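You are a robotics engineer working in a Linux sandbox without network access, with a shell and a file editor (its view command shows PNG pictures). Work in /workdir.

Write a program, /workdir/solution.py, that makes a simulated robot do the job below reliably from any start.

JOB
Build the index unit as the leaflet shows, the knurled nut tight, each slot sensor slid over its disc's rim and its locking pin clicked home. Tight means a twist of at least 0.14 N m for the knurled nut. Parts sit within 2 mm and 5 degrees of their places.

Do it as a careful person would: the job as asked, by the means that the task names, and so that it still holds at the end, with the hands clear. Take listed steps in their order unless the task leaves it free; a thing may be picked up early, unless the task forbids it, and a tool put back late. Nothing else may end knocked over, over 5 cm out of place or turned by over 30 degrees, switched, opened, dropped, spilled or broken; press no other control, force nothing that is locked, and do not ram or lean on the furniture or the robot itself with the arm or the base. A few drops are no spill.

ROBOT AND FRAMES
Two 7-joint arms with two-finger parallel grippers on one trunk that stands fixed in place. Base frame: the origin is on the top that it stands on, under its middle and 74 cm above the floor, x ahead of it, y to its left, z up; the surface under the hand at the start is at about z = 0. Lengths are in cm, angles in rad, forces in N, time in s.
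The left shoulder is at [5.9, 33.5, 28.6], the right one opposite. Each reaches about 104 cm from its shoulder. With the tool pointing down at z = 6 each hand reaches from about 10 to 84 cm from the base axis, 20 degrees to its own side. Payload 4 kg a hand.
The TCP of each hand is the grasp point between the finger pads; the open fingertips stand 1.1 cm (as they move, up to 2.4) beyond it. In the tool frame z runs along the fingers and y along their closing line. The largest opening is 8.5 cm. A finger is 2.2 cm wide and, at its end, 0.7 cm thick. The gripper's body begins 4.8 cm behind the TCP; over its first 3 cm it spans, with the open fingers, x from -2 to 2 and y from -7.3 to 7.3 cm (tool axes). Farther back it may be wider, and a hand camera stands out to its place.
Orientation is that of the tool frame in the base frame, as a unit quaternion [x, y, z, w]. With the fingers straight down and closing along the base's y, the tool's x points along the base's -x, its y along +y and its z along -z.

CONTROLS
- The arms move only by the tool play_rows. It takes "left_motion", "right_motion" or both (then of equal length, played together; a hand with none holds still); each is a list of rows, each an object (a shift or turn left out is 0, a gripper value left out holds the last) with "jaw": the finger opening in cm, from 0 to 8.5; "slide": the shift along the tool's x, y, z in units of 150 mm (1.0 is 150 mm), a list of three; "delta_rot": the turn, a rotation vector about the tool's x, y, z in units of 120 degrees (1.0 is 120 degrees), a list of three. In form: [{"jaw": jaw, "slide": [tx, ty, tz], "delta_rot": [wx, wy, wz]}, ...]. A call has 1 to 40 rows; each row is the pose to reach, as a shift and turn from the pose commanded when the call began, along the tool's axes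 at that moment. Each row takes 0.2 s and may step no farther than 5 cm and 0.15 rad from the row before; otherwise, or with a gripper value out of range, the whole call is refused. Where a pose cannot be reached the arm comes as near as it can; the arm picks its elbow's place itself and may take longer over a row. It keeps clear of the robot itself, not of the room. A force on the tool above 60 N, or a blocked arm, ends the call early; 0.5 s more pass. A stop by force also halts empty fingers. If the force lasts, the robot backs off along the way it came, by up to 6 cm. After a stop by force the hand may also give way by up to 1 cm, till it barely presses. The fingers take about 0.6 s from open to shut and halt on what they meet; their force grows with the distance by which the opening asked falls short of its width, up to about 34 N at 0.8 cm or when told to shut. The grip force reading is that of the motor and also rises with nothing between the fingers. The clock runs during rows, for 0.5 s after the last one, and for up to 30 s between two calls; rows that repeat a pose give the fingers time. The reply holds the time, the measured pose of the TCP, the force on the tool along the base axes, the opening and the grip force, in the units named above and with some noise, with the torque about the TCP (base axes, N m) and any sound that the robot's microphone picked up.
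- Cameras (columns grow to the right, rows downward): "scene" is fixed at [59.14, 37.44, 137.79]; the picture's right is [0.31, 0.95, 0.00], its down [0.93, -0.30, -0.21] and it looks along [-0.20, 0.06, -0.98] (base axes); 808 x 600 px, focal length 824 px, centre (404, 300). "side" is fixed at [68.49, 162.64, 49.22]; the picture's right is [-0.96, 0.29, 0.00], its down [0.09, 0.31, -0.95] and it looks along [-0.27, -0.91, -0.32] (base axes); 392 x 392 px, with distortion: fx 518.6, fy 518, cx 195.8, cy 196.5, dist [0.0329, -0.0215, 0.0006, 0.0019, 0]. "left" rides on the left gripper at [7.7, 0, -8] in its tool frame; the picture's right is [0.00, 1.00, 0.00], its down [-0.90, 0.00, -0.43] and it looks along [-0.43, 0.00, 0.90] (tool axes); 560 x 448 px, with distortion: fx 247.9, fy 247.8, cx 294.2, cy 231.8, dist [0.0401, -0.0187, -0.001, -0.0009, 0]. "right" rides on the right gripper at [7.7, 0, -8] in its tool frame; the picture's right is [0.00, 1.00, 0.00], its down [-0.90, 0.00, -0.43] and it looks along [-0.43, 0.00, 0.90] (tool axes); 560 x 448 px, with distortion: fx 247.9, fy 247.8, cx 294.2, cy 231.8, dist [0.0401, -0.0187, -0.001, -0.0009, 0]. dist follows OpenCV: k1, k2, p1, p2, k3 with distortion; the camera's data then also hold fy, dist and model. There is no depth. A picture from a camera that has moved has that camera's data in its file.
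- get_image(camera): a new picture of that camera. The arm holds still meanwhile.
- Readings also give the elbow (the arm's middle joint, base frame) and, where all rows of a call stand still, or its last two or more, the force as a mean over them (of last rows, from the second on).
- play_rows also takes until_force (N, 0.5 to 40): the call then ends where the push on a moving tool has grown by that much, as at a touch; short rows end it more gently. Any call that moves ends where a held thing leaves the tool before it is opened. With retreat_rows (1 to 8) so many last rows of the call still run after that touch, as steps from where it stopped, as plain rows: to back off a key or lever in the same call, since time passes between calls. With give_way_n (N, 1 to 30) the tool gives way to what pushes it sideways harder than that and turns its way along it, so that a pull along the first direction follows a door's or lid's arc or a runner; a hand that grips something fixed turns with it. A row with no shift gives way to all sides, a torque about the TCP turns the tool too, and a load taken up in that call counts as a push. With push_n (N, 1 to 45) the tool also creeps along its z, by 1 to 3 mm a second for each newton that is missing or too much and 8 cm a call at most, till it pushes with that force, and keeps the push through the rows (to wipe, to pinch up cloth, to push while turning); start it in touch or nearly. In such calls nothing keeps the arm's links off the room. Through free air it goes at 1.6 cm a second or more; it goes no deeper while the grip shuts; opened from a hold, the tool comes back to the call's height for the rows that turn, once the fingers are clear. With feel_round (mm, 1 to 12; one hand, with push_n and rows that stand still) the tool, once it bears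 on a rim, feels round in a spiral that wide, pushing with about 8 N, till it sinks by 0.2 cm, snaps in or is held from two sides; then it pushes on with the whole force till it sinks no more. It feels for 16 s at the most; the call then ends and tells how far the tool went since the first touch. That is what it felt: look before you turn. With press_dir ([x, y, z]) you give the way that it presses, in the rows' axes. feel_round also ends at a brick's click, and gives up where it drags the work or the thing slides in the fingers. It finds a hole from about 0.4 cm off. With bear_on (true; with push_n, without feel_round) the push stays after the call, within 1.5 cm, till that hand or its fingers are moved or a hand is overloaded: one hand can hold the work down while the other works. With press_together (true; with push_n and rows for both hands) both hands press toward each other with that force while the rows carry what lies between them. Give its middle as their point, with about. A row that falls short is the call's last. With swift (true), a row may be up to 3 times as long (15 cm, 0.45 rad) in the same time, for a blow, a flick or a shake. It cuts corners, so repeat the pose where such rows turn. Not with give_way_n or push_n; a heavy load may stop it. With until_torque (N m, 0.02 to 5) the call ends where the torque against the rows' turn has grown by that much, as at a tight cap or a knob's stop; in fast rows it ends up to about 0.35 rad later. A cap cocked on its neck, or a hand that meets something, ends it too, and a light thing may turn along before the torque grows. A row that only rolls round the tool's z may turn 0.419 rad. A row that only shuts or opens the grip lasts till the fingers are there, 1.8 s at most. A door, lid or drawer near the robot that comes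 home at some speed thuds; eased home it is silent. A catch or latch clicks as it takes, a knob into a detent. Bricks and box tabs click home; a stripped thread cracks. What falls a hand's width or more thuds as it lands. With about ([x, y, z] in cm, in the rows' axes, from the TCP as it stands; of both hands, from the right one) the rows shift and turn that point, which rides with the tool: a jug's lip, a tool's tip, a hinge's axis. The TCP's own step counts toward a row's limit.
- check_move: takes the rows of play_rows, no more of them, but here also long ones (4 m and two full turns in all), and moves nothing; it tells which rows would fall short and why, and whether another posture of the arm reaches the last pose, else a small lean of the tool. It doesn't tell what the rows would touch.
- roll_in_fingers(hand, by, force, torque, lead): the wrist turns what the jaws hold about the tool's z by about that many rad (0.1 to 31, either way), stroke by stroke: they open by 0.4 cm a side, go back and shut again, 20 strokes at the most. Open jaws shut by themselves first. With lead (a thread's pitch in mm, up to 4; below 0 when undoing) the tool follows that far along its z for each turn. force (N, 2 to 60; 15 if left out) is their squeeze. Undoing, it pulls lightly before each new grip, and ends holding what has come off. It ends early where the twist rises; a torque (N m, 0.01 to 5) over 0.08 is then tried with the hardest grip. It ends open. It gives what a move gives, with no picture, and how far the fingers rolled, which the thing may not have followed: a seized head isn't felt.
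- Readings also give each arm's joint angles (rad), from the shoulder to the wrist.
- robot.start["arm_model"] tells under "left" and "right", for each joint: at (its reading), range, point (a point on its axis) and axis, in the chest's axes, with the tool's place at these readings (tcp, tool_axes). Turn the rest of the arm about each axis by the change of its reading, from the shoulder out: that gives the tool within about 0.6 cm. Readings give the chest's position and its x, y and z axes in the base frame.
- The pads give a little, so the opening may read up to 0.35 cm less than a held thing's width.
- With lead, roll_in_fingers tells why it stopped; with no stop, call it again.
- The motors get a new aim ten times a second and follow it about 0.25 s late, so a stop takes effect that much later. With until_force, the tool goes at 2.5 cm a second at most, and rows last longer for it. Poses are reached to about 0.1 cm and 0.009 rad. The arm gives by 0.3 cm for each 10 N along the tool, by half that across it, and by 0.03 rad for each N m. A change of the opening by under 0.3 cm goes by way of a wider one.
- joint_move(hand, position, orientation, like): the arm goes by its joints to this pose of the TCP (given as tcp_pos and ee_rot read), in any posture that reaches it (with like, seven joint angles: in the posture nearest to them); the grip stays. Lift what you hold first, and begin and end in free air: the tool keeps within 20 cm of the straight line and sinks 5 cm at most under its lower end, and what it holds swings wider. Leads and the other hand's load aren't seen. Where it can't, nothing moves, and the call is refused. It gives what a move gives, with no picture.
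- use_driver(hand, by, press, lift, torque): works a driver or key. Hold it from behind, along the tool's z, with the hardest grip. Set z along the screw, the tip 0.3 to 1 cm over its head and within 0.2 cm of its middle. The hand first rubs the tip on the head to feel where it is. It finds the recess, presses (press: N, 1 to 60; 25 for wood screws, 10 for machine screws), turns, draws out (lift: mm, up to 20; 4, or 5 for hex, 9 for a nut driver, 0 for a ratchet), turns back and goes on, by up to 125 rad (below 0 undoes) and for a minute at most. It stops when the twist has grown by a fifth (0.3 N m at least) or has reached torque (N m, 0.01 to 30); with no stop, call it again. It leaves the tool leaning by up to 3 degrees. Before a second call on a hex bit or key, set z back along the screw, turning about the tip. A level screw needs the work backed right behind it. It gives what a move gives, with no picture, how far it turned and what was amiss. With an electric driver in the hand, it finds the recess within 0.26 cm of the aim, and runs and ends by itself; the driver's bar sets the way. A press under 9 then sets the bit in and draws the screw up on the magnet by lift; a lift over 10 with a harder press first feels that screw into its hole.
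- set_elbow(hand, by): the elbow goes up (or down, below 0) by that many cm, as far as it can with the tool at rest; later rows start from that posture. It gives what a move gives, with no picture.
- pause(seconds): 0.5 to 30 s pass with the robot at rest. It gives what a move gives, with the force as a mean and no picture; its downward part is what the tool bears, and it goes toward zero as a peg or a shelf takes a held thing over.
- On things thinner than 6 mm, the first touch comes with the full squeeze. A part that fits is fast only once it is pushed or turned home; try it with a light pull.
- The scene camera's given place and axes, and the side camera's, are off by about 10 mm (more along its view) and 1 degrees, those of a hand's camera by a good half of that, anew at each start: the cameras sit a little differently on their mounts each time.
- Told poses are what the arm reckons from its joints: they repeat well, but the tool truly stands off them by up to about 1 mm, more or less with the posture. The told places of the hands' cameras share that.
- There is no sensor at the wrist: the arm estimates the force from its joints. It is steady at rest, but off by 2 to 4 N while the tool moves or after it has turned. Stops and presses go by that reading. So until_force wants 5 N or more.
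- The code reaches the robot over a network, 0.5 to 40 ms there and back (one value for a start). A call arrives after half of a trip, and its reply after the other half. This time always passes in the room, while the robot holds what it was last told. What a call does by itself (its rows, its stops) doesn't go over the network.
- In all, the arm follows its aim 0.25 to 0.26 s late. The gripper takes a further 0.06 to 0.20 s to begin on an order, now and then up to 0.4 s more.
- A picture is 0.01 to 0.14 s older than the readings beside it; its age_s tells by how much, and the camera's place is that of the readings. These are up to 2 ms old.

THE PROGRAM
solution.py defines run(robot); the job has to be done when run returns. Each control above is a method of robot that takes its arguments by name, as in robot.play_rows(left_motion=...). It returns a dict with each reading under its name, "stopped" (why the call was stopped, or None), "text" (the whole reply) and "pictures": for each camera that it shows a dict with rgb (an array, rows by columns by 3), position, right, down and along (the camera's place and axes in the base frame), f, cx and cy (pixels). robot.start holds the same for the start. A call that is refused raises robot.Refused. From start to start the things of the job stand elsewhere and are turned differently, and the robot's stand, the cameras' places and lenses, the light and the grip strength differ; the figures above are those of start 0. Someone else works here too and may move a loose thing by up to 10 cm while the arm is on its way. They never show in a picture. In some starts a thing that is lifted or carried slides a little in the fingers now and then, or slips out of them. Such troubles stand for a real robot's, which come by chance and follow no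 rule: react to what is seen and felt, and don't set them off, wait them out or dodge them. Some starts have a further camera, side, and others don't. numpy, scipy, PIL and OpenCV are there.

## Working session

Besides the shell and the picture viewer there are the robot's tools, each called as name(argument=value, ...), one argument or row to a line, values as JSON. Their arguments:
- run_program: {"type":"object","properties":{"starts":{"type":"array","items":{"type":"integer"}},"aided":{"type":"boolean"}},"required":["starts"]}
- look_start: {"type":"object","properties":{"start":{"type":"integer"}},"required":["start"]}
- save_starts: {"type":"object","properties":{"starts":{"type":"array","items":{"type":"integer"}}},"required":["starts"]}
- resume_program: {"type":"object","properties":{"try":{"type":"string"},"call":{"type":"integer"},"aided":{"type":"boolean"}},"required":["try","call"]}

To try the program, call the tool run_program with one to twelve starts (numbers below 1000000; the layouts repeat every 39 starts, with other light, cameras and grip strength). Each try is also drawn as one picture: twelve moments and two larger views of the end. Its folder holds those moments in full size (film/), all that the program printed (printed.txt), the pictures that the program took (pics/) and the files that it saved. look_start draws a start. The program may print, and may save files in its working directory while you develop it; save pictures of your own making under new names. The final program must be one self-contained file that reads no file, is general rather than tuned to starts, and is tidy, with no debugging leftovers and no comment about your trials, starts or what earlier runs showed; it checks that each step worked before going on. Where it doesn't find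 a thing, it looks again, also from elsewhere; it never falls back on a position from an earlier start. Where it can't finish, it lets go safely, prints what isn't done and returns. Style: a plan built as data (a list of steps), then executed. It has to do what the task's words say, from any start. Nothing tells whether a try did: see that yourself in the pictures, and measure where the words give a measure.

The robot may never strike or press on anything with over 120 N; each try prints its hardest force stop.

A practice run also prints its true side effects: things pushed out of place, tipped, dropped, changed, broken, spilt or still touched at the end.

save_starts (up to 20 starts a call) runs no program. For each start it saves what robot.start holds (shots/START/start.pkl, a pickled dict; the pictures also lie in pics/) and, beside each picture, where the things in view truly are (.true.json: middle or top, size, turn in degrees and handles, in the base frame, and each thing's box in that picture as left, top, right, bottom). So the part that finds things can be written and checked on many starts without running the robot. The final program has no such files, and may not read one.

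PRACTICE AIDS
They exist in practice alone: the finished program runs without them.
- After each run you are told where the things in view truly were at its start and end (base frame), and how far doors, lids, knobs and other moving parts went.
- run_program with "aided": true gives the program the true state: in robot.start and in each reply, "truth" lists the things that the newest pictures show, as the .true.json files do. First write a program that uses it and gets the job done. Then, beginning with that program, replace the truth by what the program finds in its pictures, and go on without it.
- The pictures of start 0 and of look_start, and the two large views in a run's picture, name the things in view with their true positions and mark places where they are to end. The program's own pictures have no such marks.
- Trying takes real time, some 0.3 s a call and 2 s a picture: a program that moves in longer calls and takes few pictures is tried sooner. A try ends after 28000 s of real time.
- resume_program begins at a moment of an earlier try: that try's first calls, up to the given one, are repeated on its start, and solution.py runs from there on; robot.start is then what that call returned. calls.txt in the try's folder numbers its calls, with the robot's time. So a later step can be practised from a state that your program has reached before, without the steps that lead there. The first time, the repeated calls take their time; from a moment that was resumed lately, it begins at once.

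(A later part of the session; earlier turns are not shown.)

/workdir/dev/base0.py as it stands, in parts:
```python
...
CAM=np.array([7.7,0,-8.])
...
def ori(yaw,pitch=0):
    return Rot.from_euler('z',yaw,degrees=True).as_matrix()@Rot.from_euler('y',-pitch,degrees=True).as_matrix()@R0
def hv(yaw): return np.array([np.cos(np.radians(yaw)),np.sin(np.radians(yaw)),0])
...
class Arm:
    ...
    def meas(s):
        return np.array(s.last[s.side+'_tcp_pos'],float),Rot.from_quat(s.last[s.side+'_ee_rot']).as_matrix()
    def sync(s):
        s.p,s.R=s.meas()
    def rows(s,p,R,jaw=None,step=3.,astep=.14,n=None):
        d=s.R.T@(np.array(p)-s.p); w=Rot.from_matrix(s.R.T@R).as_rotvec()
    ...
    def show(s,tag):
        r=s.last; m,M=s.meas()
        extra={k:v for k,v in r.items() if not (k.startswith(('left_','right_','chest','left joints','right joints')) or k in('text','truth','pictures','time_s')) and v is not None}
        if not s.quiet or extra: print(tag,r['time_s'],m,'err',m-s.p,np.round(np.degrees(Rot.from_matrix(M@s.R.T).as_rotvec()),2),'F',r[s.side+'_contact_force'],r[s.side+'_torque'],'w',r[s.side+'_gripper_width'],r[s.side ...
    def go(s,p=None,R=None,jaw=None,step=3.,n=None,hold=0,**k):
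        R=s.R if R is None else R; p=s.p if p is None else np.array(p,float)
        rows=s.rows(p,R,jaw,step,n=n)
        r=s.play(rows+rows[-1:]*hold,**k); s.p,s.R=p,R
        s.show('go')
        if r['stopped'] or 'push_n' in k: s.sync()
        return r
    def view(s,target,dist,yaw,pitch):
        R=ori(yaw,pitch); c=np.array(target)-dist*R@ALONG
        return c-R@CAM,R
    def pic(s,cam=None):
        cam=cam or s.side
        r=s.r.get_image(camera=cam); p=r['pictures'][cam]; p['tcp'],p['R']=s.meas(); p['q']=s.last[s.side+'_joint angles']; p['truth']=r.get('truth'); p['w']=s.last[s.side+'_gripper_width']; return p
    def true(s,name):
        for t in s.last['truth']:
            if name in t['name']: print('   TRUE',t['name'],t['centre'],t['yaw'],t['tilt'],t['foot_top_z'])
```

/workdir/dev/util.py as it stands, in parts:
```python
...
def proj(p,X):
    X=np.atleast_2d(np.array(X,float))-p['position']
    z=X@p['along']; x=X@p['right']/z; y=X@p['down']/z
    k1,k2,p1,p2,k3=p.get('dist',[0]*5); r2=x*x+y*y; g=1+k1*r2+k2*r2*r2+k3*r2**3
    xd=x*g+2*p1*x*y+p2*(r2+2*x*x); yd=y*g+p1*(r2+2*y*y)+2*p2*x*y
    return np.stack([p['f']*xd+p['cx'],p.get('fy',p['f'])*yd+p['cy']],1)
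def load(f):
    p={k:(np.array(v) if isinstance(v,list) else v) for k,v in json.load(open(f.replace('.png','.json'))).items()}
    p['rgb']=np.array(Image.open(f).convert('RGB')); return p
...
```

View /workdir/pics/a.png

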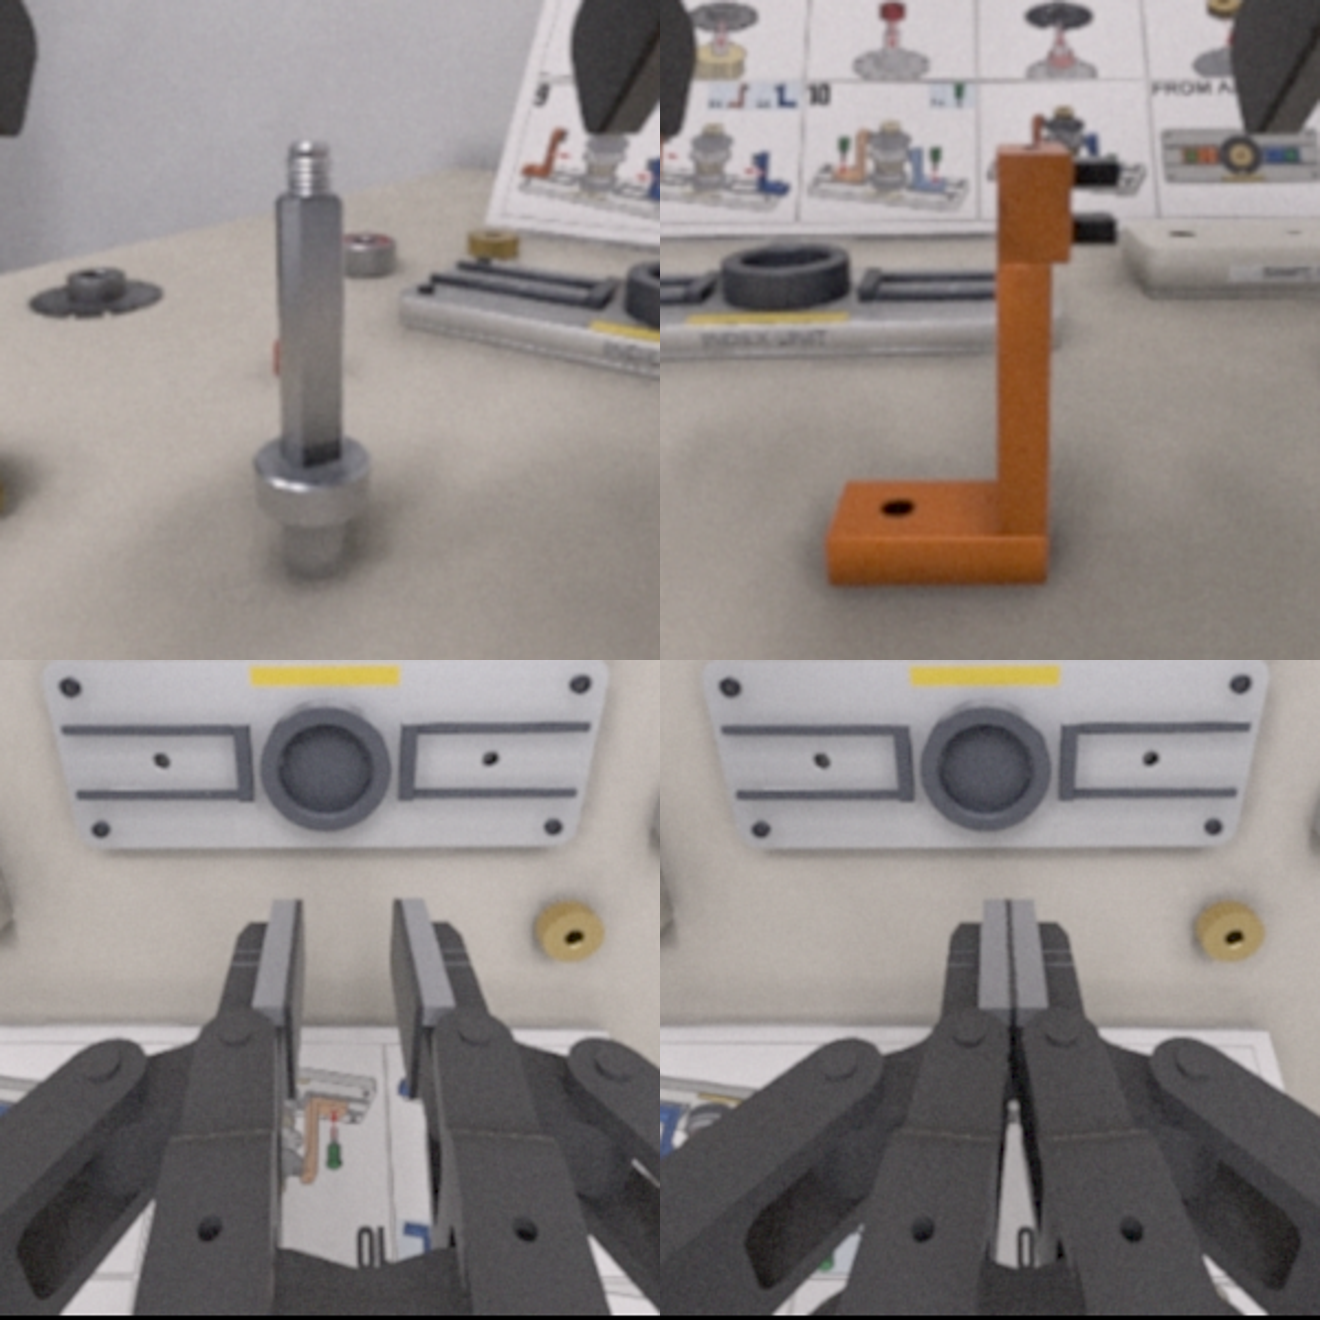

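View /workdir/pics/b.png

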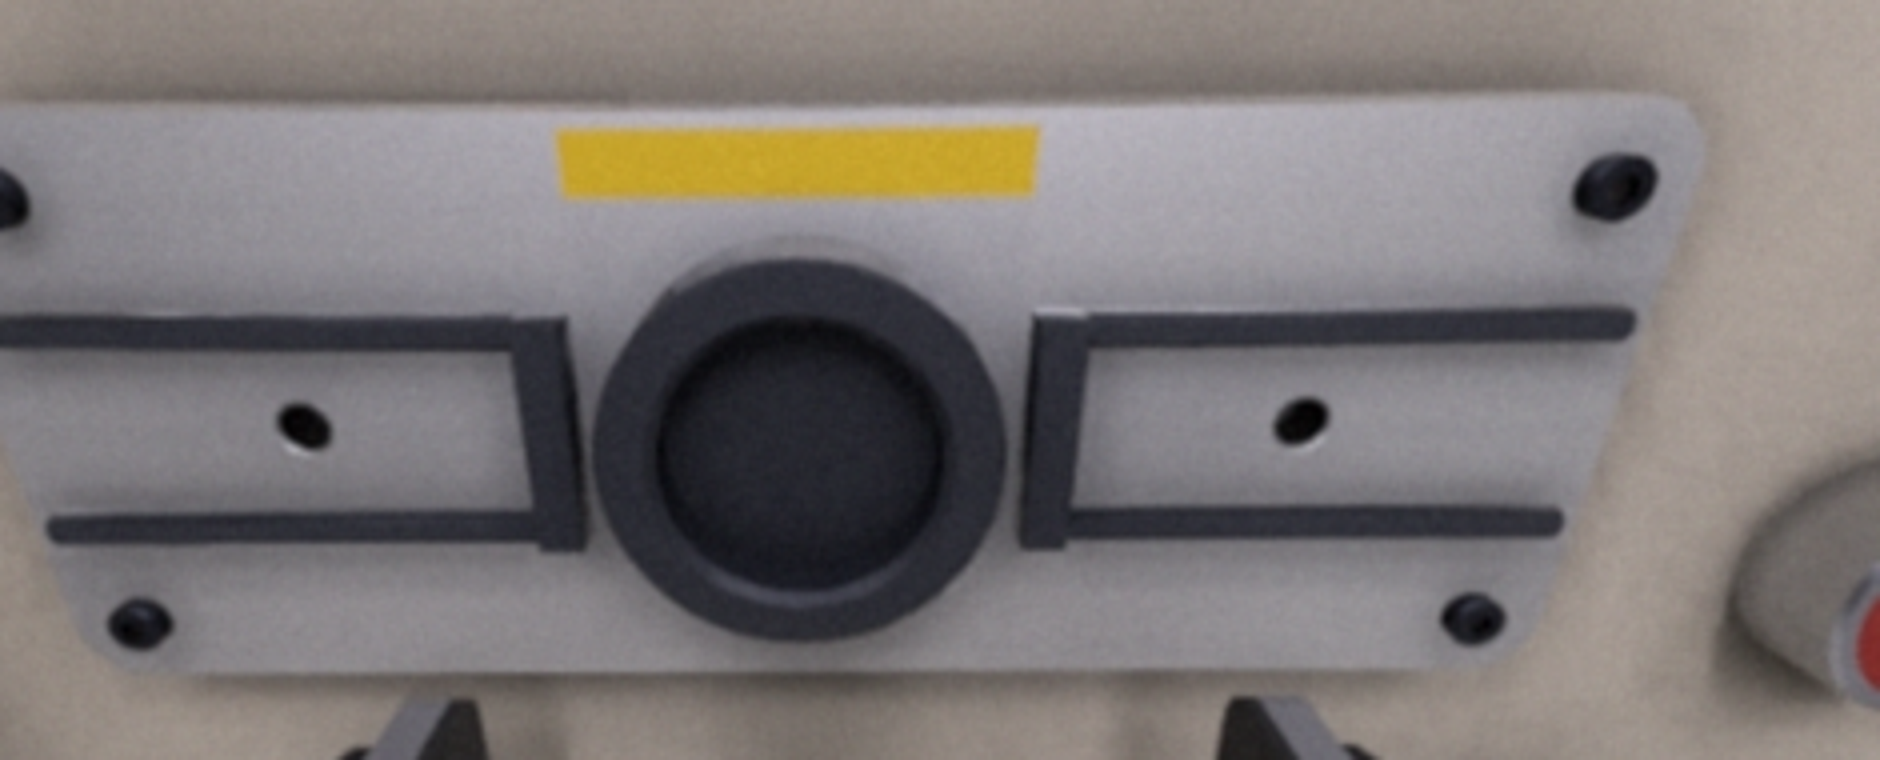

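```bash
cd /workdir; cat > dev/ba0.py <<'E'
import sys; sys.path.insert(0,'dev')
from util import *
from base0 import *
from scipy.optimize import least_squares
from scipy import ndimage as ni
o=pickle.load(open('runs/006_start0/views.pkl','rb'))
c=np.array([45.3,43.3,1.5])+1.9*hv(45)
cmd=[(np.array([*(c+off*hv(yaw))[:2],z]),ori(yaw)) for yaw,z,off in [(-45,20,2),(-45,11,3),(20,11,3),(-110,11,3),(-160,11,3),(-225,11,3),(-225,20,2),(-135,20,2),(-135,11,8),(-45,11,8),(-45,4.5,4),(-45,4.5,7),(-45,4.5,2)]]
M=np.array([[0,1,0],[-.9028,0,-.43],[-.43,0,.9028]]).T
M=Rot.from_matrix(M).as_matrix()
def frame(p): return Rot.from_matrix(np.stack([p['right'],p['down'],p['along']],1)).as_matrix()
for p,(cp,cR) in zip(o,cmd):
    Rt=frame(p)@M.T; t=p['position']-Rt@CAM
    print(t-cp,np.degrees(Rot.from_matrix(Rt@cR.T).as_rotvec()),'|',p['tcp']-cp,np.degrees(Rot.from_matrix(p['R']@cR.T).as_rotvec()),p['age_s'])
for p in o[13:20]:
    Rt=frame(p)@M.T; t=p['position']-Rt@CAM; print(t,p['tcp'])
def cam(p,x,mode,i):
    if mode==0: C=frame(p); t=p['position']
    elif mode==1: C=p['R']@M; t=p['tcp']+p['R']@CAM
    else: C=cmd[i][1]@M; t=cmd[i][0]+cmd[i][1]@CAM
    q=dict(p); q['position']=t+C@x[:3]; C=C@Rot.from_rotvec(x[3:6]).as_matrix(); q['right'],q['down'],q['along']=C.T; return q
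def blobs(p):
    g=cv2.GaussianBlur(p['rgb'].astype(np.float32).mean(2),(0,0),.7)
    bg=cv2.medianBlur(g.astype(np.uint8),41).astype(np.float32)
    lab,n=ni.label(g<.6*bg); out=[]
    for i,s in enumerate(ni.find_objects(lab)):
        m=lab==i+1; a=m.sum()
        if 8<a<450 and max(s[0].stop-s[0].start,s[1].stop-s[1].start)<28:
            m2=ni.binary_dilation(m,iterations=2); ring=ni.binary_dilation(m2,iterations=1)&~m2; b=np.median(g[ring])
            w=np.clip((.8*b-g)/(.4*b),0,1)*m2; out.append(ni.center_of_mass(w)[::-1])
    return np.array(out)
B=[blobs(p) for p in o[:13]]
P=np.array([[5.8,0,1.2],[-5.8,0,1.2],[8.3,2.6,1.4],[8.3,-2.6,1.4],[-8.3,2.6,1.4],[-8.3,-2.6,1.4]])
P0=P@Rot.from_euler('z',-135,degrees=True).as_matrix().T+[46.4,44.4,0]
for mode in range(3):
    x=np.r_[np.zeros(6),P0.ravel()]
    for gate in (16,6,3):
        obs=[]
        for i,(p,b) in enumerate(zip(o,B)):
            uv=proj(cam(p,x,mode,i),x[6:].reshape(-1,3))
            for j,u in enumerate(uv):
                d=np.linalg.norm(b-u,axis=1)
                if np.nanmin(d)<gate: obs.append((i,j,b[np.nanargmin(d)]))
        f=lambda x:np.concatenate([proj(cam(o[i],x,mode,i),x[6+3*j:9+3*j])[0]-u for i,j,u in obs])
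        x=least_squares(f,x,loss='soft_l1').x
    print(mode,len(obs),np.sqrt(np.mean(f(x)**2)),x[:3],np.degrees(x[3:6]))
    if mode==0:
        X=x[6:].reshape(-1,3); ctr=X[:2].mean(0); print(ctr,np.degrees(np.arctan2(*(X[0]-X[1])[1::-1]))); print((X-ctr*[1,1,0])@Rot.from_euler('z',-135,degrees=True).as_matrix()); np.save('dev/cal0.npy',x)
    r=f(x).reshape(-1,2); I=np.array([i for i,j,u in obs]); print(np.array([r[I==i].mean(0) for i in range(13)]).T)
E
python dev/ba0.py
```

```text
[0.068 0.034 0.052] [ 0.126 -0.147  0.001] | [-0.018 -0.009 -0.01 ] [ 0.168 -0.194 -0.028] 0.014
[ 0.066  0.079 -0.073] [0.016 0.125 0.143] | [ 0.005  0.038 -0.07 ] [-0.062  0.15   0.227] 0.036
[ 0.058  0.051 -0.023] [ 0.08   0.049 -0.036] | [-0.033 -0.02  -0.05 ] [0.    0.    0.036] 0.046
[ 0.074  0.021 -0.036] [0.033 0.18  0.078] | [ 0.023 -0.024 -0.04 ] [0.094 0.066 0.05 ] 0.035
[0.039 0.053 0.027] [0.132 0.26  0.114] | [-0.034  0.003  0.   ] [0.073 0.245 0.149] 0.022
[0.01  0.089 0.055] [ 0.109  0.044 -0.247] | [-0.032  0.035  0.02 ] [ 0.044  0.106 -0.284] 0.032
[0.04  0.094 0.025] [ 0.17  -0.007 -0.032] | [-0.019  0.032  0.02 ] [ 0.15   0.062 -0.028] 0.031
[0.072 0.015 0.047] [0.095 0.277 0.154] | [ 0.011 -0.049  0.04 ] [0.018 0.256 0.178] 0.038
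[ 0.07   0.036 -0.019] [ 0.08   0.303 -0.068] | [ 0.033  0.003 -0.04 ] [0.018 0.256 0.028] 0.014
[ 0.091  0.034 -0.039] [0.083 0.122 0.043] | [ 0.05  -0.007 -0.04 ] [0.044 0.106 0.078] 0.021
[ 0.02   0.084 -0.015] [ 0.014  0.04  -0.081] | [-0.042  0.035 -0.04 ] [ 0.     0.    -0.028] 0.021
[ 0.034  0.03  -0.024] [ 0.134  0.119 -0.11 ] | [-0.043 -0.004 -0.03 ] [ 0.193  0.168 -0.134] 0.045
[-0.027  0.094 -0.005] [-0.032 -0.022 -0.074] | [-0.108  0.051 -0.04 ] [-0.044 -0.106 -0.134] 0.026
[48.135 43.303 12.495] [48.05 43.26 12.47]
[48.135 43.303 12.495] [48.05 43.26 12.47]
[48.145 43.303 12.485] [48.05 43.26 12.47]
[48.145 43.303 12.485] [48.05 43.25 12.46]
[48.145 43.292 12.486] [48.05 43.25 12.46]
[48.144 43.291 12.475] [48.05 43.25 12.46]
[48.144 43.291 12.476] [48.05 43.25 12.45]
0 75 0.20584671497090684 [-0.333 -1.     2.405] [-0.34  -0.3    0.411]
[46.678 43.885 -1.756] -135.2187232651775
[[ 6.115 -0.023 -1.756]
 [-6.115  0.023 -1.755]
 [ 8.822  2.69  -1.58 ]
 [ 8.803 -2.705 -1.584]
 [-8.802  2.754 -1.561]
 [-8.825 -2.648 -1.572]]
[[-0.205  0.221 -0.206  0.237 -0.216  0.175  0.184  0.047 -0.248 -0.116 -0.184  0.232 -0.031]
 [-0.07   0.229  0.002 -0.137 -0.044  0.078  0.05   0.033 -0.018  0.243 -0.153 -0.203  0.134]]
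1 75 0.25371658275848846 [-0.324  0.583 -0.844] [-0.297 -0.32   0.295]
[[-0.098  0.317  0.147 -0.091 -0.12   0.268  0.085 -0.109 -0.285 -0.179 -0.278  0.306 -0.074]
 [ 0.266  0.02   0.196  0.184 -0.275 -0.05  -0.181 -0.15   0.356 -0.201 -0.34  -0.022  0.477]]
2 75 0.40137542844968455 [-0.362 -7.152 15.261] [-0.553 -0.265  0.537]
[[ 0.469  0.385 -0.436  0.736 -0.33   0.345 -0.493 -0.14  -0.057 -0.098  0.085  0.03  -0.237]
 [ 0.137 -0.146 -0.276  0.068  0.115  0.341 -0.173  0.095 -0.327  0.441 -0.249  0.192 -0.328]]
scipy/ndimage/_measurements.py:1550: RuntimeWarning: invalid value encountered in scalar divide
  results = [sum_labels(input * grids[dir].astype(float), labels, index) / normalizer
```

```bash
cd /workdir; cat > dev/ba1.py <<'E'
import warnings; warnings.simplefilter('ignore')
src=open('dev/ba0.py').read().split('B=[blobs')[0].replace('print(','(')
exec(src)
o2=o[:13]+[o[20]]
B=[blobs(p) for p in o2]
P=np.array([[6.1,0,1.2],[-6.1,0,1.2],[8.8,2.7,1.4],[8.8,-2.7,1.4],[-8.8,2.7,1.4],[-8.8,-2.7,1.4]])
P0=P@Rot.from_euler('z',-135.2,degrees=True).as_matrix().T+[46.68,43.88,0]
x=np.r_[np.zeros(6),P0.ravel()]
for gate in (16,6,3):
    obs=[]
    for i,(p,b) in enumerate(zip(o2,B)):
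        uv=proj(cam(p,x,0,i),x[6:].reshape(-1,3))
        for j,u in enumerate(uv):
            d=np.linalg.norm(b-u,axis=1)
            if np.nanmin(d)<gate: obs.append((i,j,b[np.nanargmin(d)]))
    f=lambda x:np.concatenate([proj(cam(o2[i],x,0,i),x[6+3*j:9+3*j])[0]-u for i,j,u in obs])
    x=least_squares(f,x,loss='soft_l1').x
print(len(obs),np.sqrt(np.mean(f(x)**2)),x[:3],np.degrees(x[3:6])); print(x[6:].reshape(-1,3)); np.save('dev/cal0.npy',x)
def rect(p,o,ex,ey,w,h,s=80,gam=.75):
    a,b=np.meshgrid(np.arange(-w/2,w/2,1/s),np.arange(h[1],h[0],-1/s))
    uv=proj(p,o+a.reshape(-1,1)*ex+b.reshape(-1,1)*ey).reshape(*a.shape,2).astype(np.float32)
    im=cv2.remap((255*(p['rgb']/255)**gam).astype(np.uint8),uv[...,0],uv[...,1],cv2.INTER_CUBIC)
    for u in np.arange(-int(w/2),w/2,.5):
        for v in np.arange(np.ceil(h[0]),h[1],.5):
            cv2.circle(im,(int((u+w/2)*s),int((h[1]-v)*s)),2 if u%1==0 and v%1==0 else 1,(0,255,255) if u==0 or v==0 else (255,255,0),-1)
    return im
if __name__=='__main__':
    a=rect(cam(o[-2],x,0,0),np.array([37.6,58.5,0]),hv(-100),Z,4,(-1,9),90)
    b=rect(cam(o[-1],x,0,0),np.array([32.1,49.2,0])-hv(-47)*1.0,hv(-137),Z,7,(-1,9),90)
    c=rect(cam(o[-1],x,0,0),np.array([32.1,49.2,0])-hv(-47)*0.45,hv(-137),Z,7,(-1,9),90)
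    d=rect(cam(o[10],x,0,0),x[6:12].reshape(2,3).mean(0)+[0,0,.3],hv(-135.2),hv(-45.2),20,(-4,4),81)
    Image.fromarray(np.vstack([np.hstack([a,b,c]),d])).save('pics/a.png')
E
python dev/ba1.py
```

```text
81 0.23357822282023238 [-0.335  0.255 -0.23 ] [-0.348 -0.273  0.337]
[[42.346 39.562  1.153]
 [51.018 48.191  1.161]
 [42.354 35.725  1.325]
 [38.547 39.553  1.326]
 [54.854 48.168  1.346]
 [51.041 51.999  1.339]]
```

View /workdir/pics/a.png

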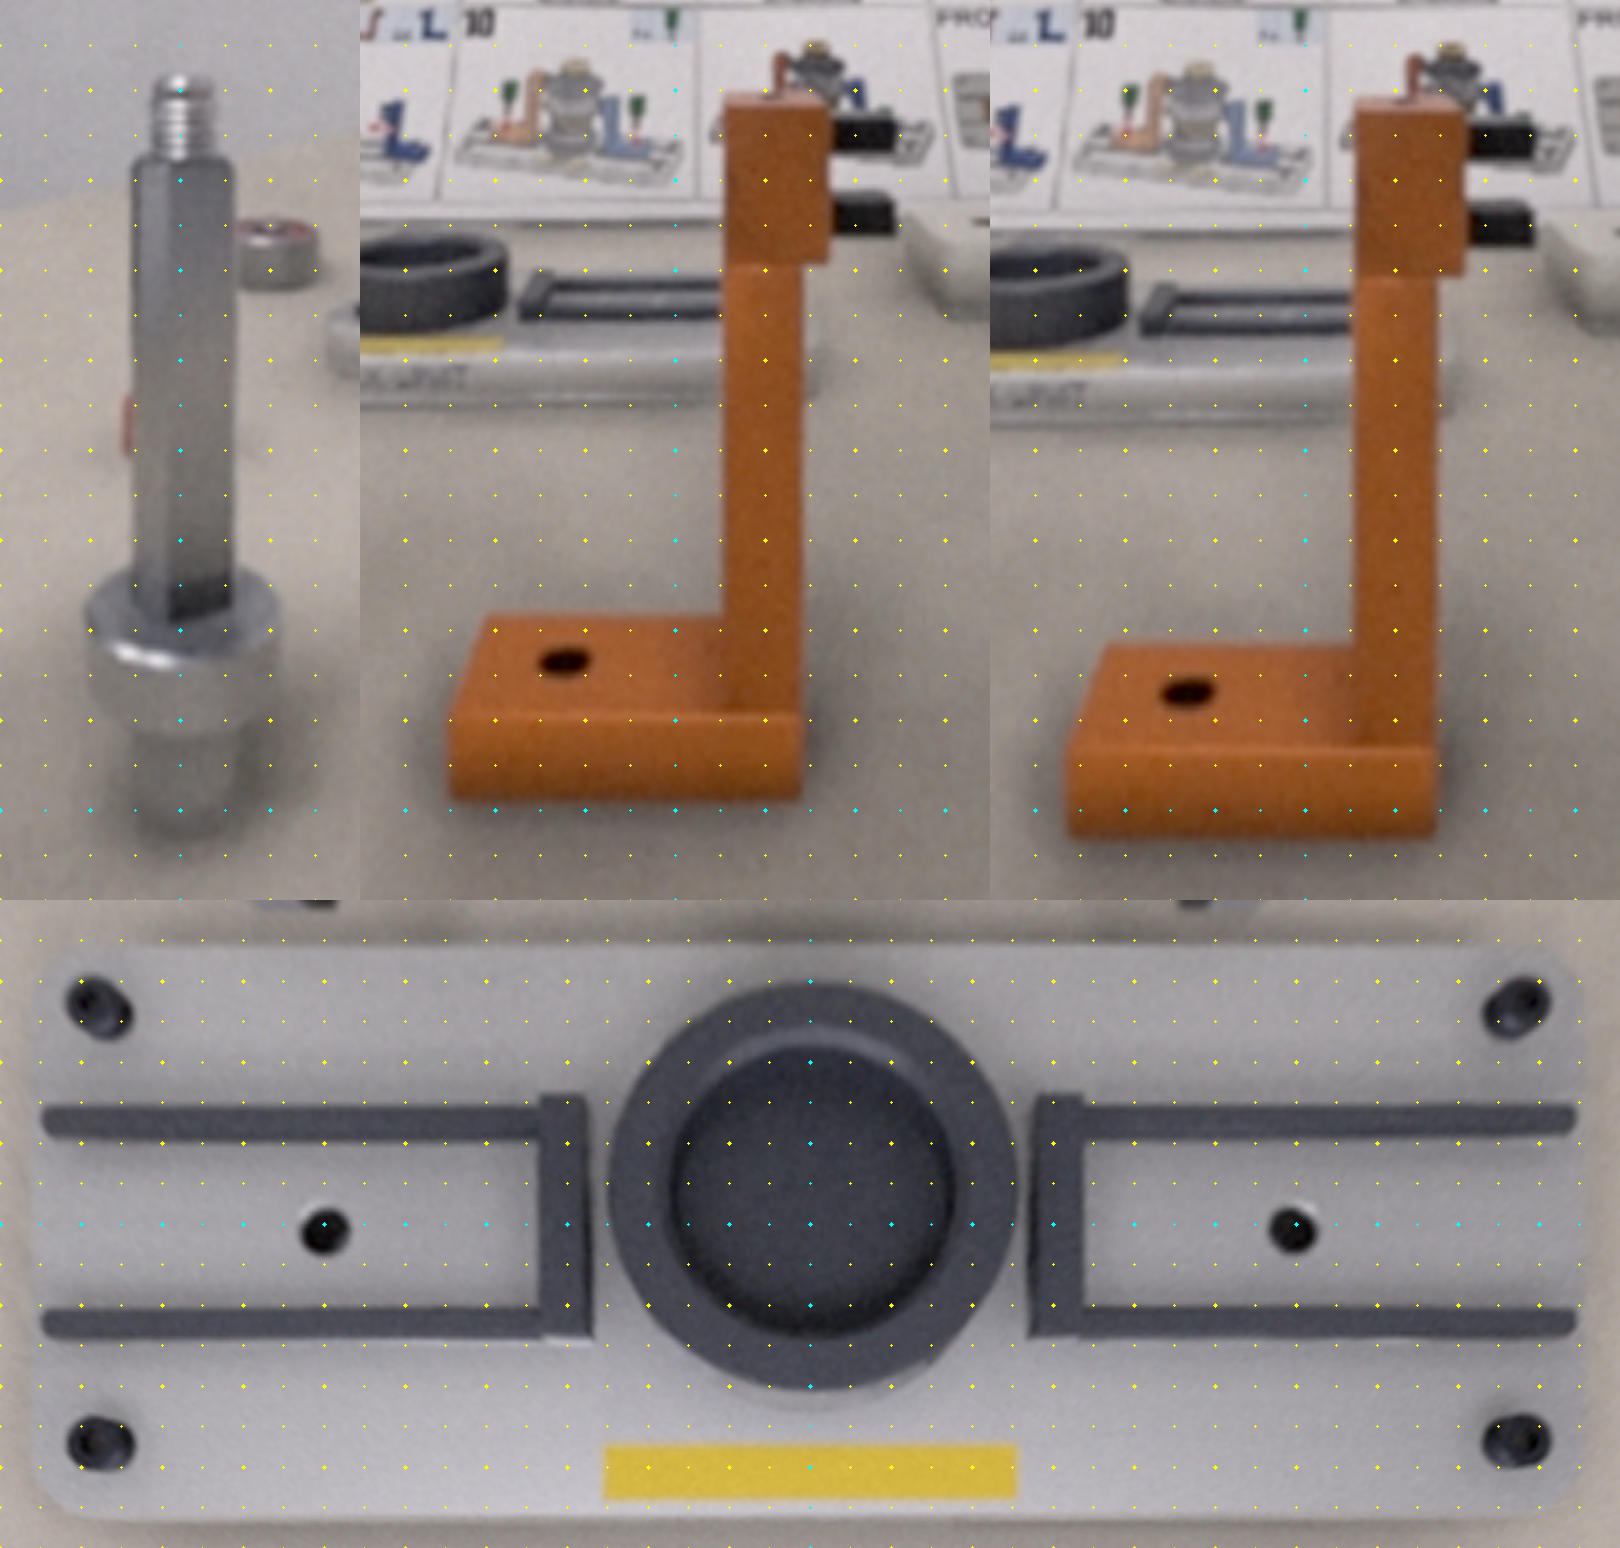

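```bash
cd /workdir
cat >> dev/base0.py <<'E'
def tip(w): return 1.07-4.4+np.sqrt(5.75**2-(w/2-.55)**2)
PC=np.array([46.68,43.88,0]); PY=-135.15
def thing(a,name,k=0): return [t for t in a.last['truth'] if name in t['name']][k]
def wrap(x,c=0): return (x-c+180)%360-180+c
def pick(a,xy,yaw,w,tipz,safe=13,jaw=0):
    a.quiet=True
    a.go([*a.p[:2],max(a.p[2],safe)])
    a.go([*xy[:2],safe],ori(yaw),jaw=w+1.6)
    a.go([*xy[:2],tipz+tip(w)],step=2)
    a.quiet=False
    a.go(jaw=jaw)
    a.go([*xy[:2],tipz+tip(w)+10])
    return tipz+tip(w)
E
cat dev/base0.py > solution.py; cat >> solution.py <<'E'
def run(robot):
    a=Arm(robot); out=[]
    t=thing(a,'bearing'); h=pick(a,t['centre'],-45,3.2,.9)
    a.go(PC+Z*(h+3.2),ori(-45)); out.append(a.pic()); a.true('bearing')
    a.go(PC+Z*(h+1.5),step=.15,until_force=6); a.true('bearing')
    r=a.go(n=10,push_n=10); a.true('bearing')
    r=a.go(n=10,push_n=30,feel_round=3); a.true('bearing'); print(r['text'][-400:])
    a.go(jaw=4.5); out.append(a.pic()); a.go(a.p+5*Z); a.true('bearing')
    t=thing(a,'index shaft'); yaw=t['yaw']-0; h=pick(a,t['centre'],yaw,1.2,5.0)
    a.go(PC+Z*(h+4.2),ori(PY)); out.append(a.pic()); a.true('index shaft')
    a.go(PC+Z*(h+1.5),step=.15,until_force=6); a.true('index shaft')
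    r=a.go(n=10,push_n=10); a.true('index shaft')
    r=a.go(n=10,push_n=25,feel_round=3); a.true('index shaft'); print(r['text'][-400:])
    a.go(R=ori(PY+20),until_torque=.3); a.true('index shaft'); a.true('bearing')
    a.go(R=ori(PY)); a.true('index shaft')
    a.go(jaw=3); out.append(a.pic()); a.go(a.p+5*Z); a.true('index shaft'); out.append(a.pic())
    pickle.dump(out,open('views.pkl','wb'))
E
```

```text
(no output)
```

run_program(
  starts=[0],
  aided=true,
)

```text
start 0: the program ran to its end; ended at 59 s after 29 calls; force stops 0; side effects: none; picture: runs/007_start0/film.png
truly, at the start (base frame, cm): ball bearing middle [58.9, 52.6, 0.8], turned 120.0 degrees; index shaft middle [37.6, 58.5, 4.1], turned -75.0 degrees; timing pulley middle [40.8, 66.9, 0.9], turned 108.0 degrees; slotted disc middle [56.8, 64.7, 0.6], turned 15.0 degrees; spacer ring middle [47.1, 57.2, 0.5], turned 105.0 degrees; home disc middle [47.2, 73.6, 0.6], turned -168.0 degrees; short slot sensor middle [26.8, 16.8, 2.8], turned 19.0 degrees; tall slot sensor middle [32.1, 49.2, 3.9], turned 43.0 degrees; knurled nut middle [59.7, 45.7, 0.7], turned 0.0 degrees; locking pin middle [29.3, 35.4, 1.8], turned -120.0 degrees; locking pin middle [21.0, 35.8, 1.8], turned -61.0 degrees; index unit leaflet middle [57.9, 22.0, 13.3], turned -136.0 degrees; shaft board middle [35.7, 25.8, 1.1], turned -135.0 degrees
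truly, at the end (base frame, cm): ball bearing middle [64.1, 49.0, 0.8], turned 118.0 degrees; index shaft middle [45.7, 43.7, 5.8], turned -135.0 degrees; timing pulley middle [40.8, 66.9, 0.9], turned 108.0 degrees; slotted disc middle [56.8, 64.7, 0.6], turned 15.0 degrees; spacer ring middle [47.1, 57.2, 0.5], turned 105.0 degrees; home disc middle [47.2, 73.6, 0.6], turned -168.0 degrees; short slot sensor middle [26.8, 16.8, 2.8], turned 19.0 degrees; tall slot sensor middle [32.1, 49.2, 3.9], turned 43.0 degrees; knurled nut middle [59.7, 45.7, 0.7], turned 0.0 degrees; locking pin middle [29.3, 35.4, 1.8], turned -120.0 degrees; locking pin middle [21.0, 35.8, 1.8], turned -61.0 degrees; shaft board middle [35.7, 25.8, 1.1], turned -135.0 degrees; index unit leaflet middle [57.9, 22.0, 13.3], turned -136.0 degrees
.12 -0.67] [0.14 1.17 0.07] F [-1.6, 0.0, -1.9] [-0.05, -0.27, 0.13] w 1.04 34.1 
   TRUE index shaft [45.8, 44.1, 8.1] -135.0 7 [3.9, 12.3]
go 49.7 [45.82 44.03  9.45] err [-0.86  0.15  0.53] [-0.12  1.19  0.22] F [-0.1, -0.9, 0.8] [0.28, -0.08, -0.02] w 1.04 33.7 {'stopped': "stopped in row 13 (left hand): the force on the tool changed by as much as was asked; the commanded pose now lies on the row's line, as far along as the tool got", 'stopped in row 13 (left hand)': "the force on the tool changed by as much as was asked; the commanded pose now lies on the row's line, as far along as the tool got"}
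   TRUE index shaft [45.7, 44.1, 6.6] -135.0 7 [2.4, 10.8]
go 52.2 [45.85 44.05  9.44] err [ 0.03  0.02 -0.01] [ 0.19 -0.17  0.1 ] F [-0.4, -0.1, 8.9] [0.08, -0.02, -0.08] w 1.04 34.0 
   TRUE index shaft [45.8, 44.1, 6.6] -135.0 7 [2.4, 10.8]
go 54.6 [45.87 43.97  8.65] err [ 0.02 -0.08 -0.79] [ 0.01 -2.11 -0.15] F [-0.2, -0.7, 1.5] [-0.02, -0.16, -0.12] w 1.04 33.8 {'stopped': 'stopped in row 10 (left hand): it sank and bears again, or is held from two sides; the commanded pose is now the measured one', 'the left tool went since the first touch': [0.01, -0.1, -0.8], 'stopped in row 10 (left hand)': 'it sank and bears again, or is held from two sides; the commanded pose is now the measured one'}
   TRUE index shaft [45.9, 44.0, 5.8] -135.0 6 [1.6, 10.0]
, 1.272, 2.265]
right_elbow: [18.43, -17.7, 65.8]
left joints allow a turn about the tool's z of: [4.712, -3.491]
the left tool went since the first touch: [0.01, -0.1, -0.8]
chest position: [0.01, 0.02, 28.57]
chest axes: [[1.0, 0.0, 0.0], [0.0, 1.0, 0.0], [0.0, 0.0, 1.0]]
stopped in row 10 (left hand): it sank and bears again, or is held from two sides; the commanded pose is now the measured one
go 55.7 [45.89 43.98  8.66] err [0.02 0.01 0.01] [ 0.06 -0.1  -0.01] F [-0.2, 0.2, 0.5] [0.29, 0.19, 0.12] w 1.04 33.9 
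   TRUE index shaft [45.9, 44.0, 5.8] -115.0 7 [1.6, 10.0]
   TRUE ball bearing [64.1, 49.0, 0.8] 118.0 0 [0.0, 1.6]
go 56.9 [45.93 43.96  8.65] err [ 0.06 -0.01  0.  ] [ 0.07 -0.47  0.07] F [2.6, 0.0, -1.9] [-0.16, 0.2, -0.06] w 1.04 34.1 
   TRUE index shaft [45.9, 44.0, 5.8] -135.0 6 [1.6, 10.0]
go 57.8 [45.94 43.96  8.61] err [ 0.07 -0.01 -0.04] [ 0.26 -0.02  0.07] F [0.1, 0.1, 0.2] [-0.03, 0.35, -0.07] w 3.04 0.0 
go 58.7 [45.84 43.93 13.65] err [-0.03 -0.04  0.  ] [ 0.3  -0.12 -0.08] F [-0.9, -0.4, 0.0] [0.29, 0.07, 0.01] w 3.04 0.1 
   TRUE index shaft [45.7, 43.7, 5.8] -135.0 0 [1.7, 9.9]
```

```bash
cd /workdir; cat $(ls -d runs/* | tail -1)/printed.txt
```

```text
go 6.0 [58.88 52.61  3.21] err [-0.02   0.01  -0.013] [ 0.15  0.06 -0.13] F [-1.6, -1.4, 0.3] [0.23, -0.13, -0.04] w 0.0 27.2 
go 7.3 [58.88 52.6  13.24] err [-0.02   0.     0.017] [ 0.21 -0.09 -0.18] F [-0.6, -1.1, -0.2] [0.21, -0.06, -0.15] w 0.0 26.8 
go 9.1 [46.65 43.87  6.43] err [-0.03  -0.01   0.007] [ 0.17 -0.19 -0.13] F [-1.0, -0.7, 0.0] [0.26, -0.03, 0.01] w 0.0 27.6 
   TRUE ball bearing [64.1, 49.0, 0.8] 118.0 0 [0.0, 1.6]
go 12.0 [46.65 43.91  4.68] err [-0.03   0.03  -0.043] [ 0.11 -0.04 -0.18] F [1.1, 0.5, -1.6] [-0.15, 0.11, -0.14] w 0.0 26.9 
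   TRUE ball bearing [64.1, 49.0, 0.8] 118.0 0 [0.0, 1.6]
go 14.6 [46.65 43.9   4.07] err [-0.03   0.02  -0.653] [ 0.11 -0.04 -0.18] F [-2.9, -1.2, 9.8] [-0.01, -0.19, 0.16] w 0.0 27.5 
   TRUE ball bearing [64.1, 49.0, 0.8] 118.0 0 [0.0, 1.6]
go 31.3 [46.36 43.61  4.08] err [-0.29 -0.29  0.01] [-0.08 -1.08  0.25] F [12.4, -3.6, 6.6] [-0.08, -0.28, 0.13] w 0.0 27.6 {'the left tool went since the first touch': [-0.29, -0.32, 0.02]}
   TRUE ball bearing [64.1, 49.0, 0.8] 118.0 0 [0.0, 1.6]
0.01]
right_gripper_width: 8.52
right_gripper_force: 0.0
right_joint angles: [0.915, 0.485, 0.038, 1.384, -0.019, 1.272, 2.265]
right_elbow: [18.4, -17.7, 65.8]
left joints allow a turn about the tool's z of: [6.283, -1.92]
the left tool went since the first touch: [-0.29, -0.32, 0.02]
chest position: [0.01, 0.02, 28.57]
chest axes: [[1.0, 0.0, 0.0001], [0.0, 1.0, 0.0001], [-0.0001, -0.0001, 1.0]]
go 37.2 [46.24 43.41  4.14] err [-0.12 -0.2   0.06] [-0.27  0.24 -0.  ] F [-3.0, -2.1, 1.2] [-0.03, -0.18, 0.15] w 4.73 0.0 
go 38.2 [45.44 43.72  8.47] err [-0.92  0.11 -0.61] [0.13 0.93 0.51] F [-0.2, 0.3, -1.6] [-0.11, -0.15, -0.06] w 4.44 0.0 
   TRUE ball bearing [64.1, 49.0, 0.8] 118.0 0 [0.0, 1.6]
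go 43.1 [36.55 58.59  6.95] err [-1.05  0.09 -0.47] [-0.06  1.06  0.21] F [-0.6, -1.2, -0.2] [0.08, -0.33, 0.17] w 1.04 33.9 
go 44.4 [36.78 58.58 17.03] err [-0.82  0.08 -0.39] [-0.04  0.89  0.21] F [-0.6, 0.1, -1.2] [-0.1, -0.32, 0.06] w 1.04 34.0 
go 46.5 [45.87 44.   10.95] err [-0.81  0.12 -0.67] [0.14 1.17 0.07] F [-1.6, 0.0, -1.9] [-0.05, -0.27, 0.13] w 1.04 34.1 
   TRUE index shaft [45.8, 44.1, 8.1] -135.0 7 [3.9, 12.3]
go 49.7 [45.82 44.03  9.45] err [-0.86  0.15  0.53] [-0.12  1.19  0.22] F [-0.1, -0.9, 0.8] [0.28, -0.08, -0.02] w 1.04 33.7 {'stopped': "stopped in row 13 (left hand): the force on the tool changed by as much as was asked; the commanded pose now lies on the row's line, as far along as the tool got", 'stopped in row 13 (left hand)': "the force on the tool changed by as much as was asked; the commanded pose now lies on the row's line, as far along as the tool got"}
   TRUE index shaft [45.7, 44.1, 6.6] -135.0 7 [2.4, 10.8]
go 52.2 [45.85 44.05  9.44] err [ 0.03  0.02 -0.01] [ 0.19 -0.17  0.1 ] F [-0.4, -0.1, 8.9] [0.08, -0.02, -0.08] w 1.04 34.0 
   TRUE index shaft [45.8, 44.1, 6.6] -135.0 7 [2.4, 10.8]
go 54.6 [45.87 43.97  8.65] err [ 0.02 -0.08 -0.79] [ 0.01 -2.11 -0.15] F [-0.2, -0.7, 1.5] [-0.02, -0.16, -0.12] w 1.04 33.8 {'stopped': 'stopped in row 10 (left hand): it sank and bears again, or is held from two sides; the commanded pose is now the measured one', 'the left tool went since the first touch': [0.01, -0.1, -0.8], 'stopped in row 10 (left hand)': 'it sank and bears again, or is held from two sides; the commanded pose is now the measured one'}
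   TRUE index shaft [45.9, 44.0, 5.8] -135.0 6 [1.6, 10.0]
, 1.272, 2.265]
right_elbow: [18.43, -17.7, 65.8]
left joints allow a turn about the tool's z of: [4.712, -3.491]
the left tool went since the first touch: [0.01, -0.1, -0.8]
chest position: [0.01, 0.02, 28.57]
chest axes: [[1.0, 0.0, 0.0], [0.0, 1.0, 0.0], [0.0, 0.0, 1.0]]
stopped in row 10 (left hand): it sank and bears again, or is held from two sides; the commanded pose is now the measured one
go 55.7 [45.89 43.98  8.66] err [0.02 0.01 0.01] [ 0.06 -0.1  -0.01] F [-0.2, 0.2, 0.5] [0.29, 0.19, 0.12] w 1.04 33.9 
   TRUE index shaft [45.9, 44.0, 5.8] -115.0 7 [1.6, 10.0]
   TRUE ball bearing [64.1, 49.0, 0.8] 118.0 0 [0.0, 1.6]
go 56.9 [45.93 43.96  8.65] err [ 0.06 -0.01  0.  ] [ 0.07 -0.47  0.07] F [2.6, 0.0, -1.9] [-0.16, 0.2, -0.06] w 1.04 34.1 
   TRUE index shaft [45.9, 44.0, 5.8] -135.0 6 [1.6, 10.0]
go 57.8 [45.94 43.96  8.61] err [ 0.07 -0.01 -0.04] [ 0.26 -0.02  0.07] F [0.1, 0.1, 0.2] [-0.03, 0.35, -0.07] w 3.04 0.0 
go 58.7 [45.84 43.93 13.65] err [-0.03 -0.04  0.  ] [ 0.3  -0.12 -0.08] F [-0.9, -0.4, 0.0] [0.29, 0.07, 0.01] w 3.04 0.1 
   TRUE index shaft [45.7, 43.7, 5.8] -135.0 0 [1.7, 9.9]
```

```bash
cd /workdir; python - <<'E'
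s=open('dev/base0.py').read()
s=s.replace("""        if r['stopped'] or 'push_n' in k: s.sync()
""","""        if r['stopped'] or 'push_n' in k: s.sync()
        elif np.linalg.norm(r[s.side+'_contact_force'])<4.5:
            m,M=s.meas(); s.n+=1; g=1/s.n
            if np.linalg.norm(m-s.p)>.2: g=1; s.n=1
            s.p=s.p+g*(m-s.p); s.R=Rot.from_rotvec(g*Rot.from_matrix(M@s.R.T).as_rotvec()).as_matrix()@s.R
""").replace("s.p,s.R=s.meas()\n","s.p,s.R=s.meas(); s.n=1\n").replace("'left joints','right joints')","'left joints','right joints','stopped in')").replace("extra={k:v for","extra={k:(v[:90] if isinstance(v,str) else v) for")
s=s[:s.index('def pick')]+'''def pick(a,name,yaw,w,tipz,safe=13,jaw=0,k=0,off=0):
    a.quiet=True
    a.go([*a.p[:2],max(a.p[2],safe)])
    for z in (safe,safe-1):
        xy=np.array(thing(a,name,k)['centre'])+off
        a.go([*xy[:2],z],ori(yaw),jaw=w+1.6)
    a.go([*xy[:2],tipz+tip(w)],ori(yaw),step=2)
    a.quiet=False
    a.go(jaw=jaw); a.quiet=True
    a.go([*xy[:2],tipz+tip(w)+13]); a.quiet=False
    return tipz+tip(w)
'''
open('dev/base0.py','w').write(s)
E
cat dev/base0.py > solution.py; cat >> solution.py <<'E'
def run(robot):
    a=Arm(robot); out=[]
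    h=pick(a,'bearing',-45,3.2,.9)
    a.go(PC+Z*(h+3.2),ori(-45)); out.append(a.pic()); a.true('bearing')
    a.go(PC+Z*(h+1.5),step=.15,until_force=6); a.true('bearing')
    r=a.go(n=10,push_n=10); a.true('bearing')
    r=a.go(n=10,push_n=30,feel_round=3); a.true('bearing')
    a.go(jaw=4.5); out.append(a.pic()); a.go(a.p+5*Z); a.true('bearing')
    t=thing(a,'index shaft'); yaw=t['yaw']-0; h=pick(a,'index shaft',yaw,1.2,5.0)
    a.go(PC+Z*(h+4.2),ori(PY)); out.append(a.pic()); a.true('index shaft')
    a.go(PC+Z*(h+1.5),step=.15,until_force=6); a.true('index shaft')
    r=a.go(n=10,push_n=10); a.true('index shaft')
    r=a.go(n=10,push_n=25,feel_round=3); a.true('index shaft')
    a.go(R=ori(PY+20),until_torque=.3); a.true('index shaft'); a.true('bearing')
    a.go(R=ori(PY)); a.true('index shaft')
    a.go(jaw=3); out.append(a.pic()); a.go(a.p+5*Z); a.true('index shaft'); out.append(a.pic())
    pickle.dump(out,open('views.pkl','wb'))
    print('.'*2500)
E
```

```text
(no output)
```

run_program(
  starts=[0],
  aided=true,
)

```text
start 0: the program ran to its end; ended at 72 s after 31 calls; force stops 0; side effects: none; picture: runs/008_start0/film.png
truly, at the start (base frame, cm): ball bearing middle [58.9, 52.6, 0.8], turned 120.0 degrees; index shaft middle [37.6, 58.5, 4.1], turned -75.0 degrees; timing pulley middle [40.8, 66.9, 0.9], turned 108.0 degrees; slotted disc middle [56.8, 64.7, 0.6], turned 15.0 degrees; spacer ring middle [47.1, 57.2, 0.5], turned 105.0 degrees; home disc middle [47.2, 73.6, 0.6], turned -168.0 degrees; short slot sensor middle [26.8, 16.8, 2.8], turned 19.0 degrees; tall slot sensor middle [32.1, 49.2, 3.9], turned 43.0 degrees; knurled nut middle [59.7, 45.7, 0.7], turned 0.0 degrees; locking pin middle [29.3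, 35.4, 1.8], turned -120.0 degrees; locking pin middle [21.0, 35.8, 1.8], turned -61.0 degrees; index unit leaflet middle [57.9, 22.0, 13.3], turned -136.0 degrees; shaft board middle [35.7, 25.8, 1.1], turned -135.0 degrees
truly, at the end (base frame, cm): ball bearing middle [46.7, 43.8, 2.5], turned 124.0 degrees; index shaft middle [46.7, 43.8, 5.9], turned -133.0 degrees; timing pulley middle [40.8, 66.9, 0.9], turned 108.0 degrees; slotted disc middle [56.8, 64.7, 0.6], turned 15.0 degrees; spacer ring middle [47.1, 57.2, 0.5], turned 105.0 degrees; home disc middle [47.2, 73.6, 0.6], turned -168.0 degrees; short slot sensor middle [26.8, 16.8, 2.8], turned 19.0 degrees; tall slot sensor middle [32.1, 49.2, 3.9], turned 43.0 degrees; knurled nut middle [59.7, 45.7, 0.7], turned 0.0 degrees; locking pin middle [29.3, 35.4, 1.8], turned -120.0 degrees; locking pin middle [21.0, 35.8, 1.8], turned -61.0 degrees; index unit leaflet middle [57.9, 22.0, 13.3], turned -136.0 degrees; shaft board middle [35.7, 25.8, 1.1], turned -135.0 degrees
..........................................................................................................................................................................................................................................................................................................................................................................................................................................................................................................................................................................................................................................................................................................................................................................................................................................................................................................................................................................................................................................................................................................................................................................................................................................................................................................................................................................................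.........................................................................................................................................................................................................................................................................................................................................................................................................................................................................................................................................................................................................................................................................................................................................................................................................................................................................................................................................................................................................................................................................................................................................................................................................
```

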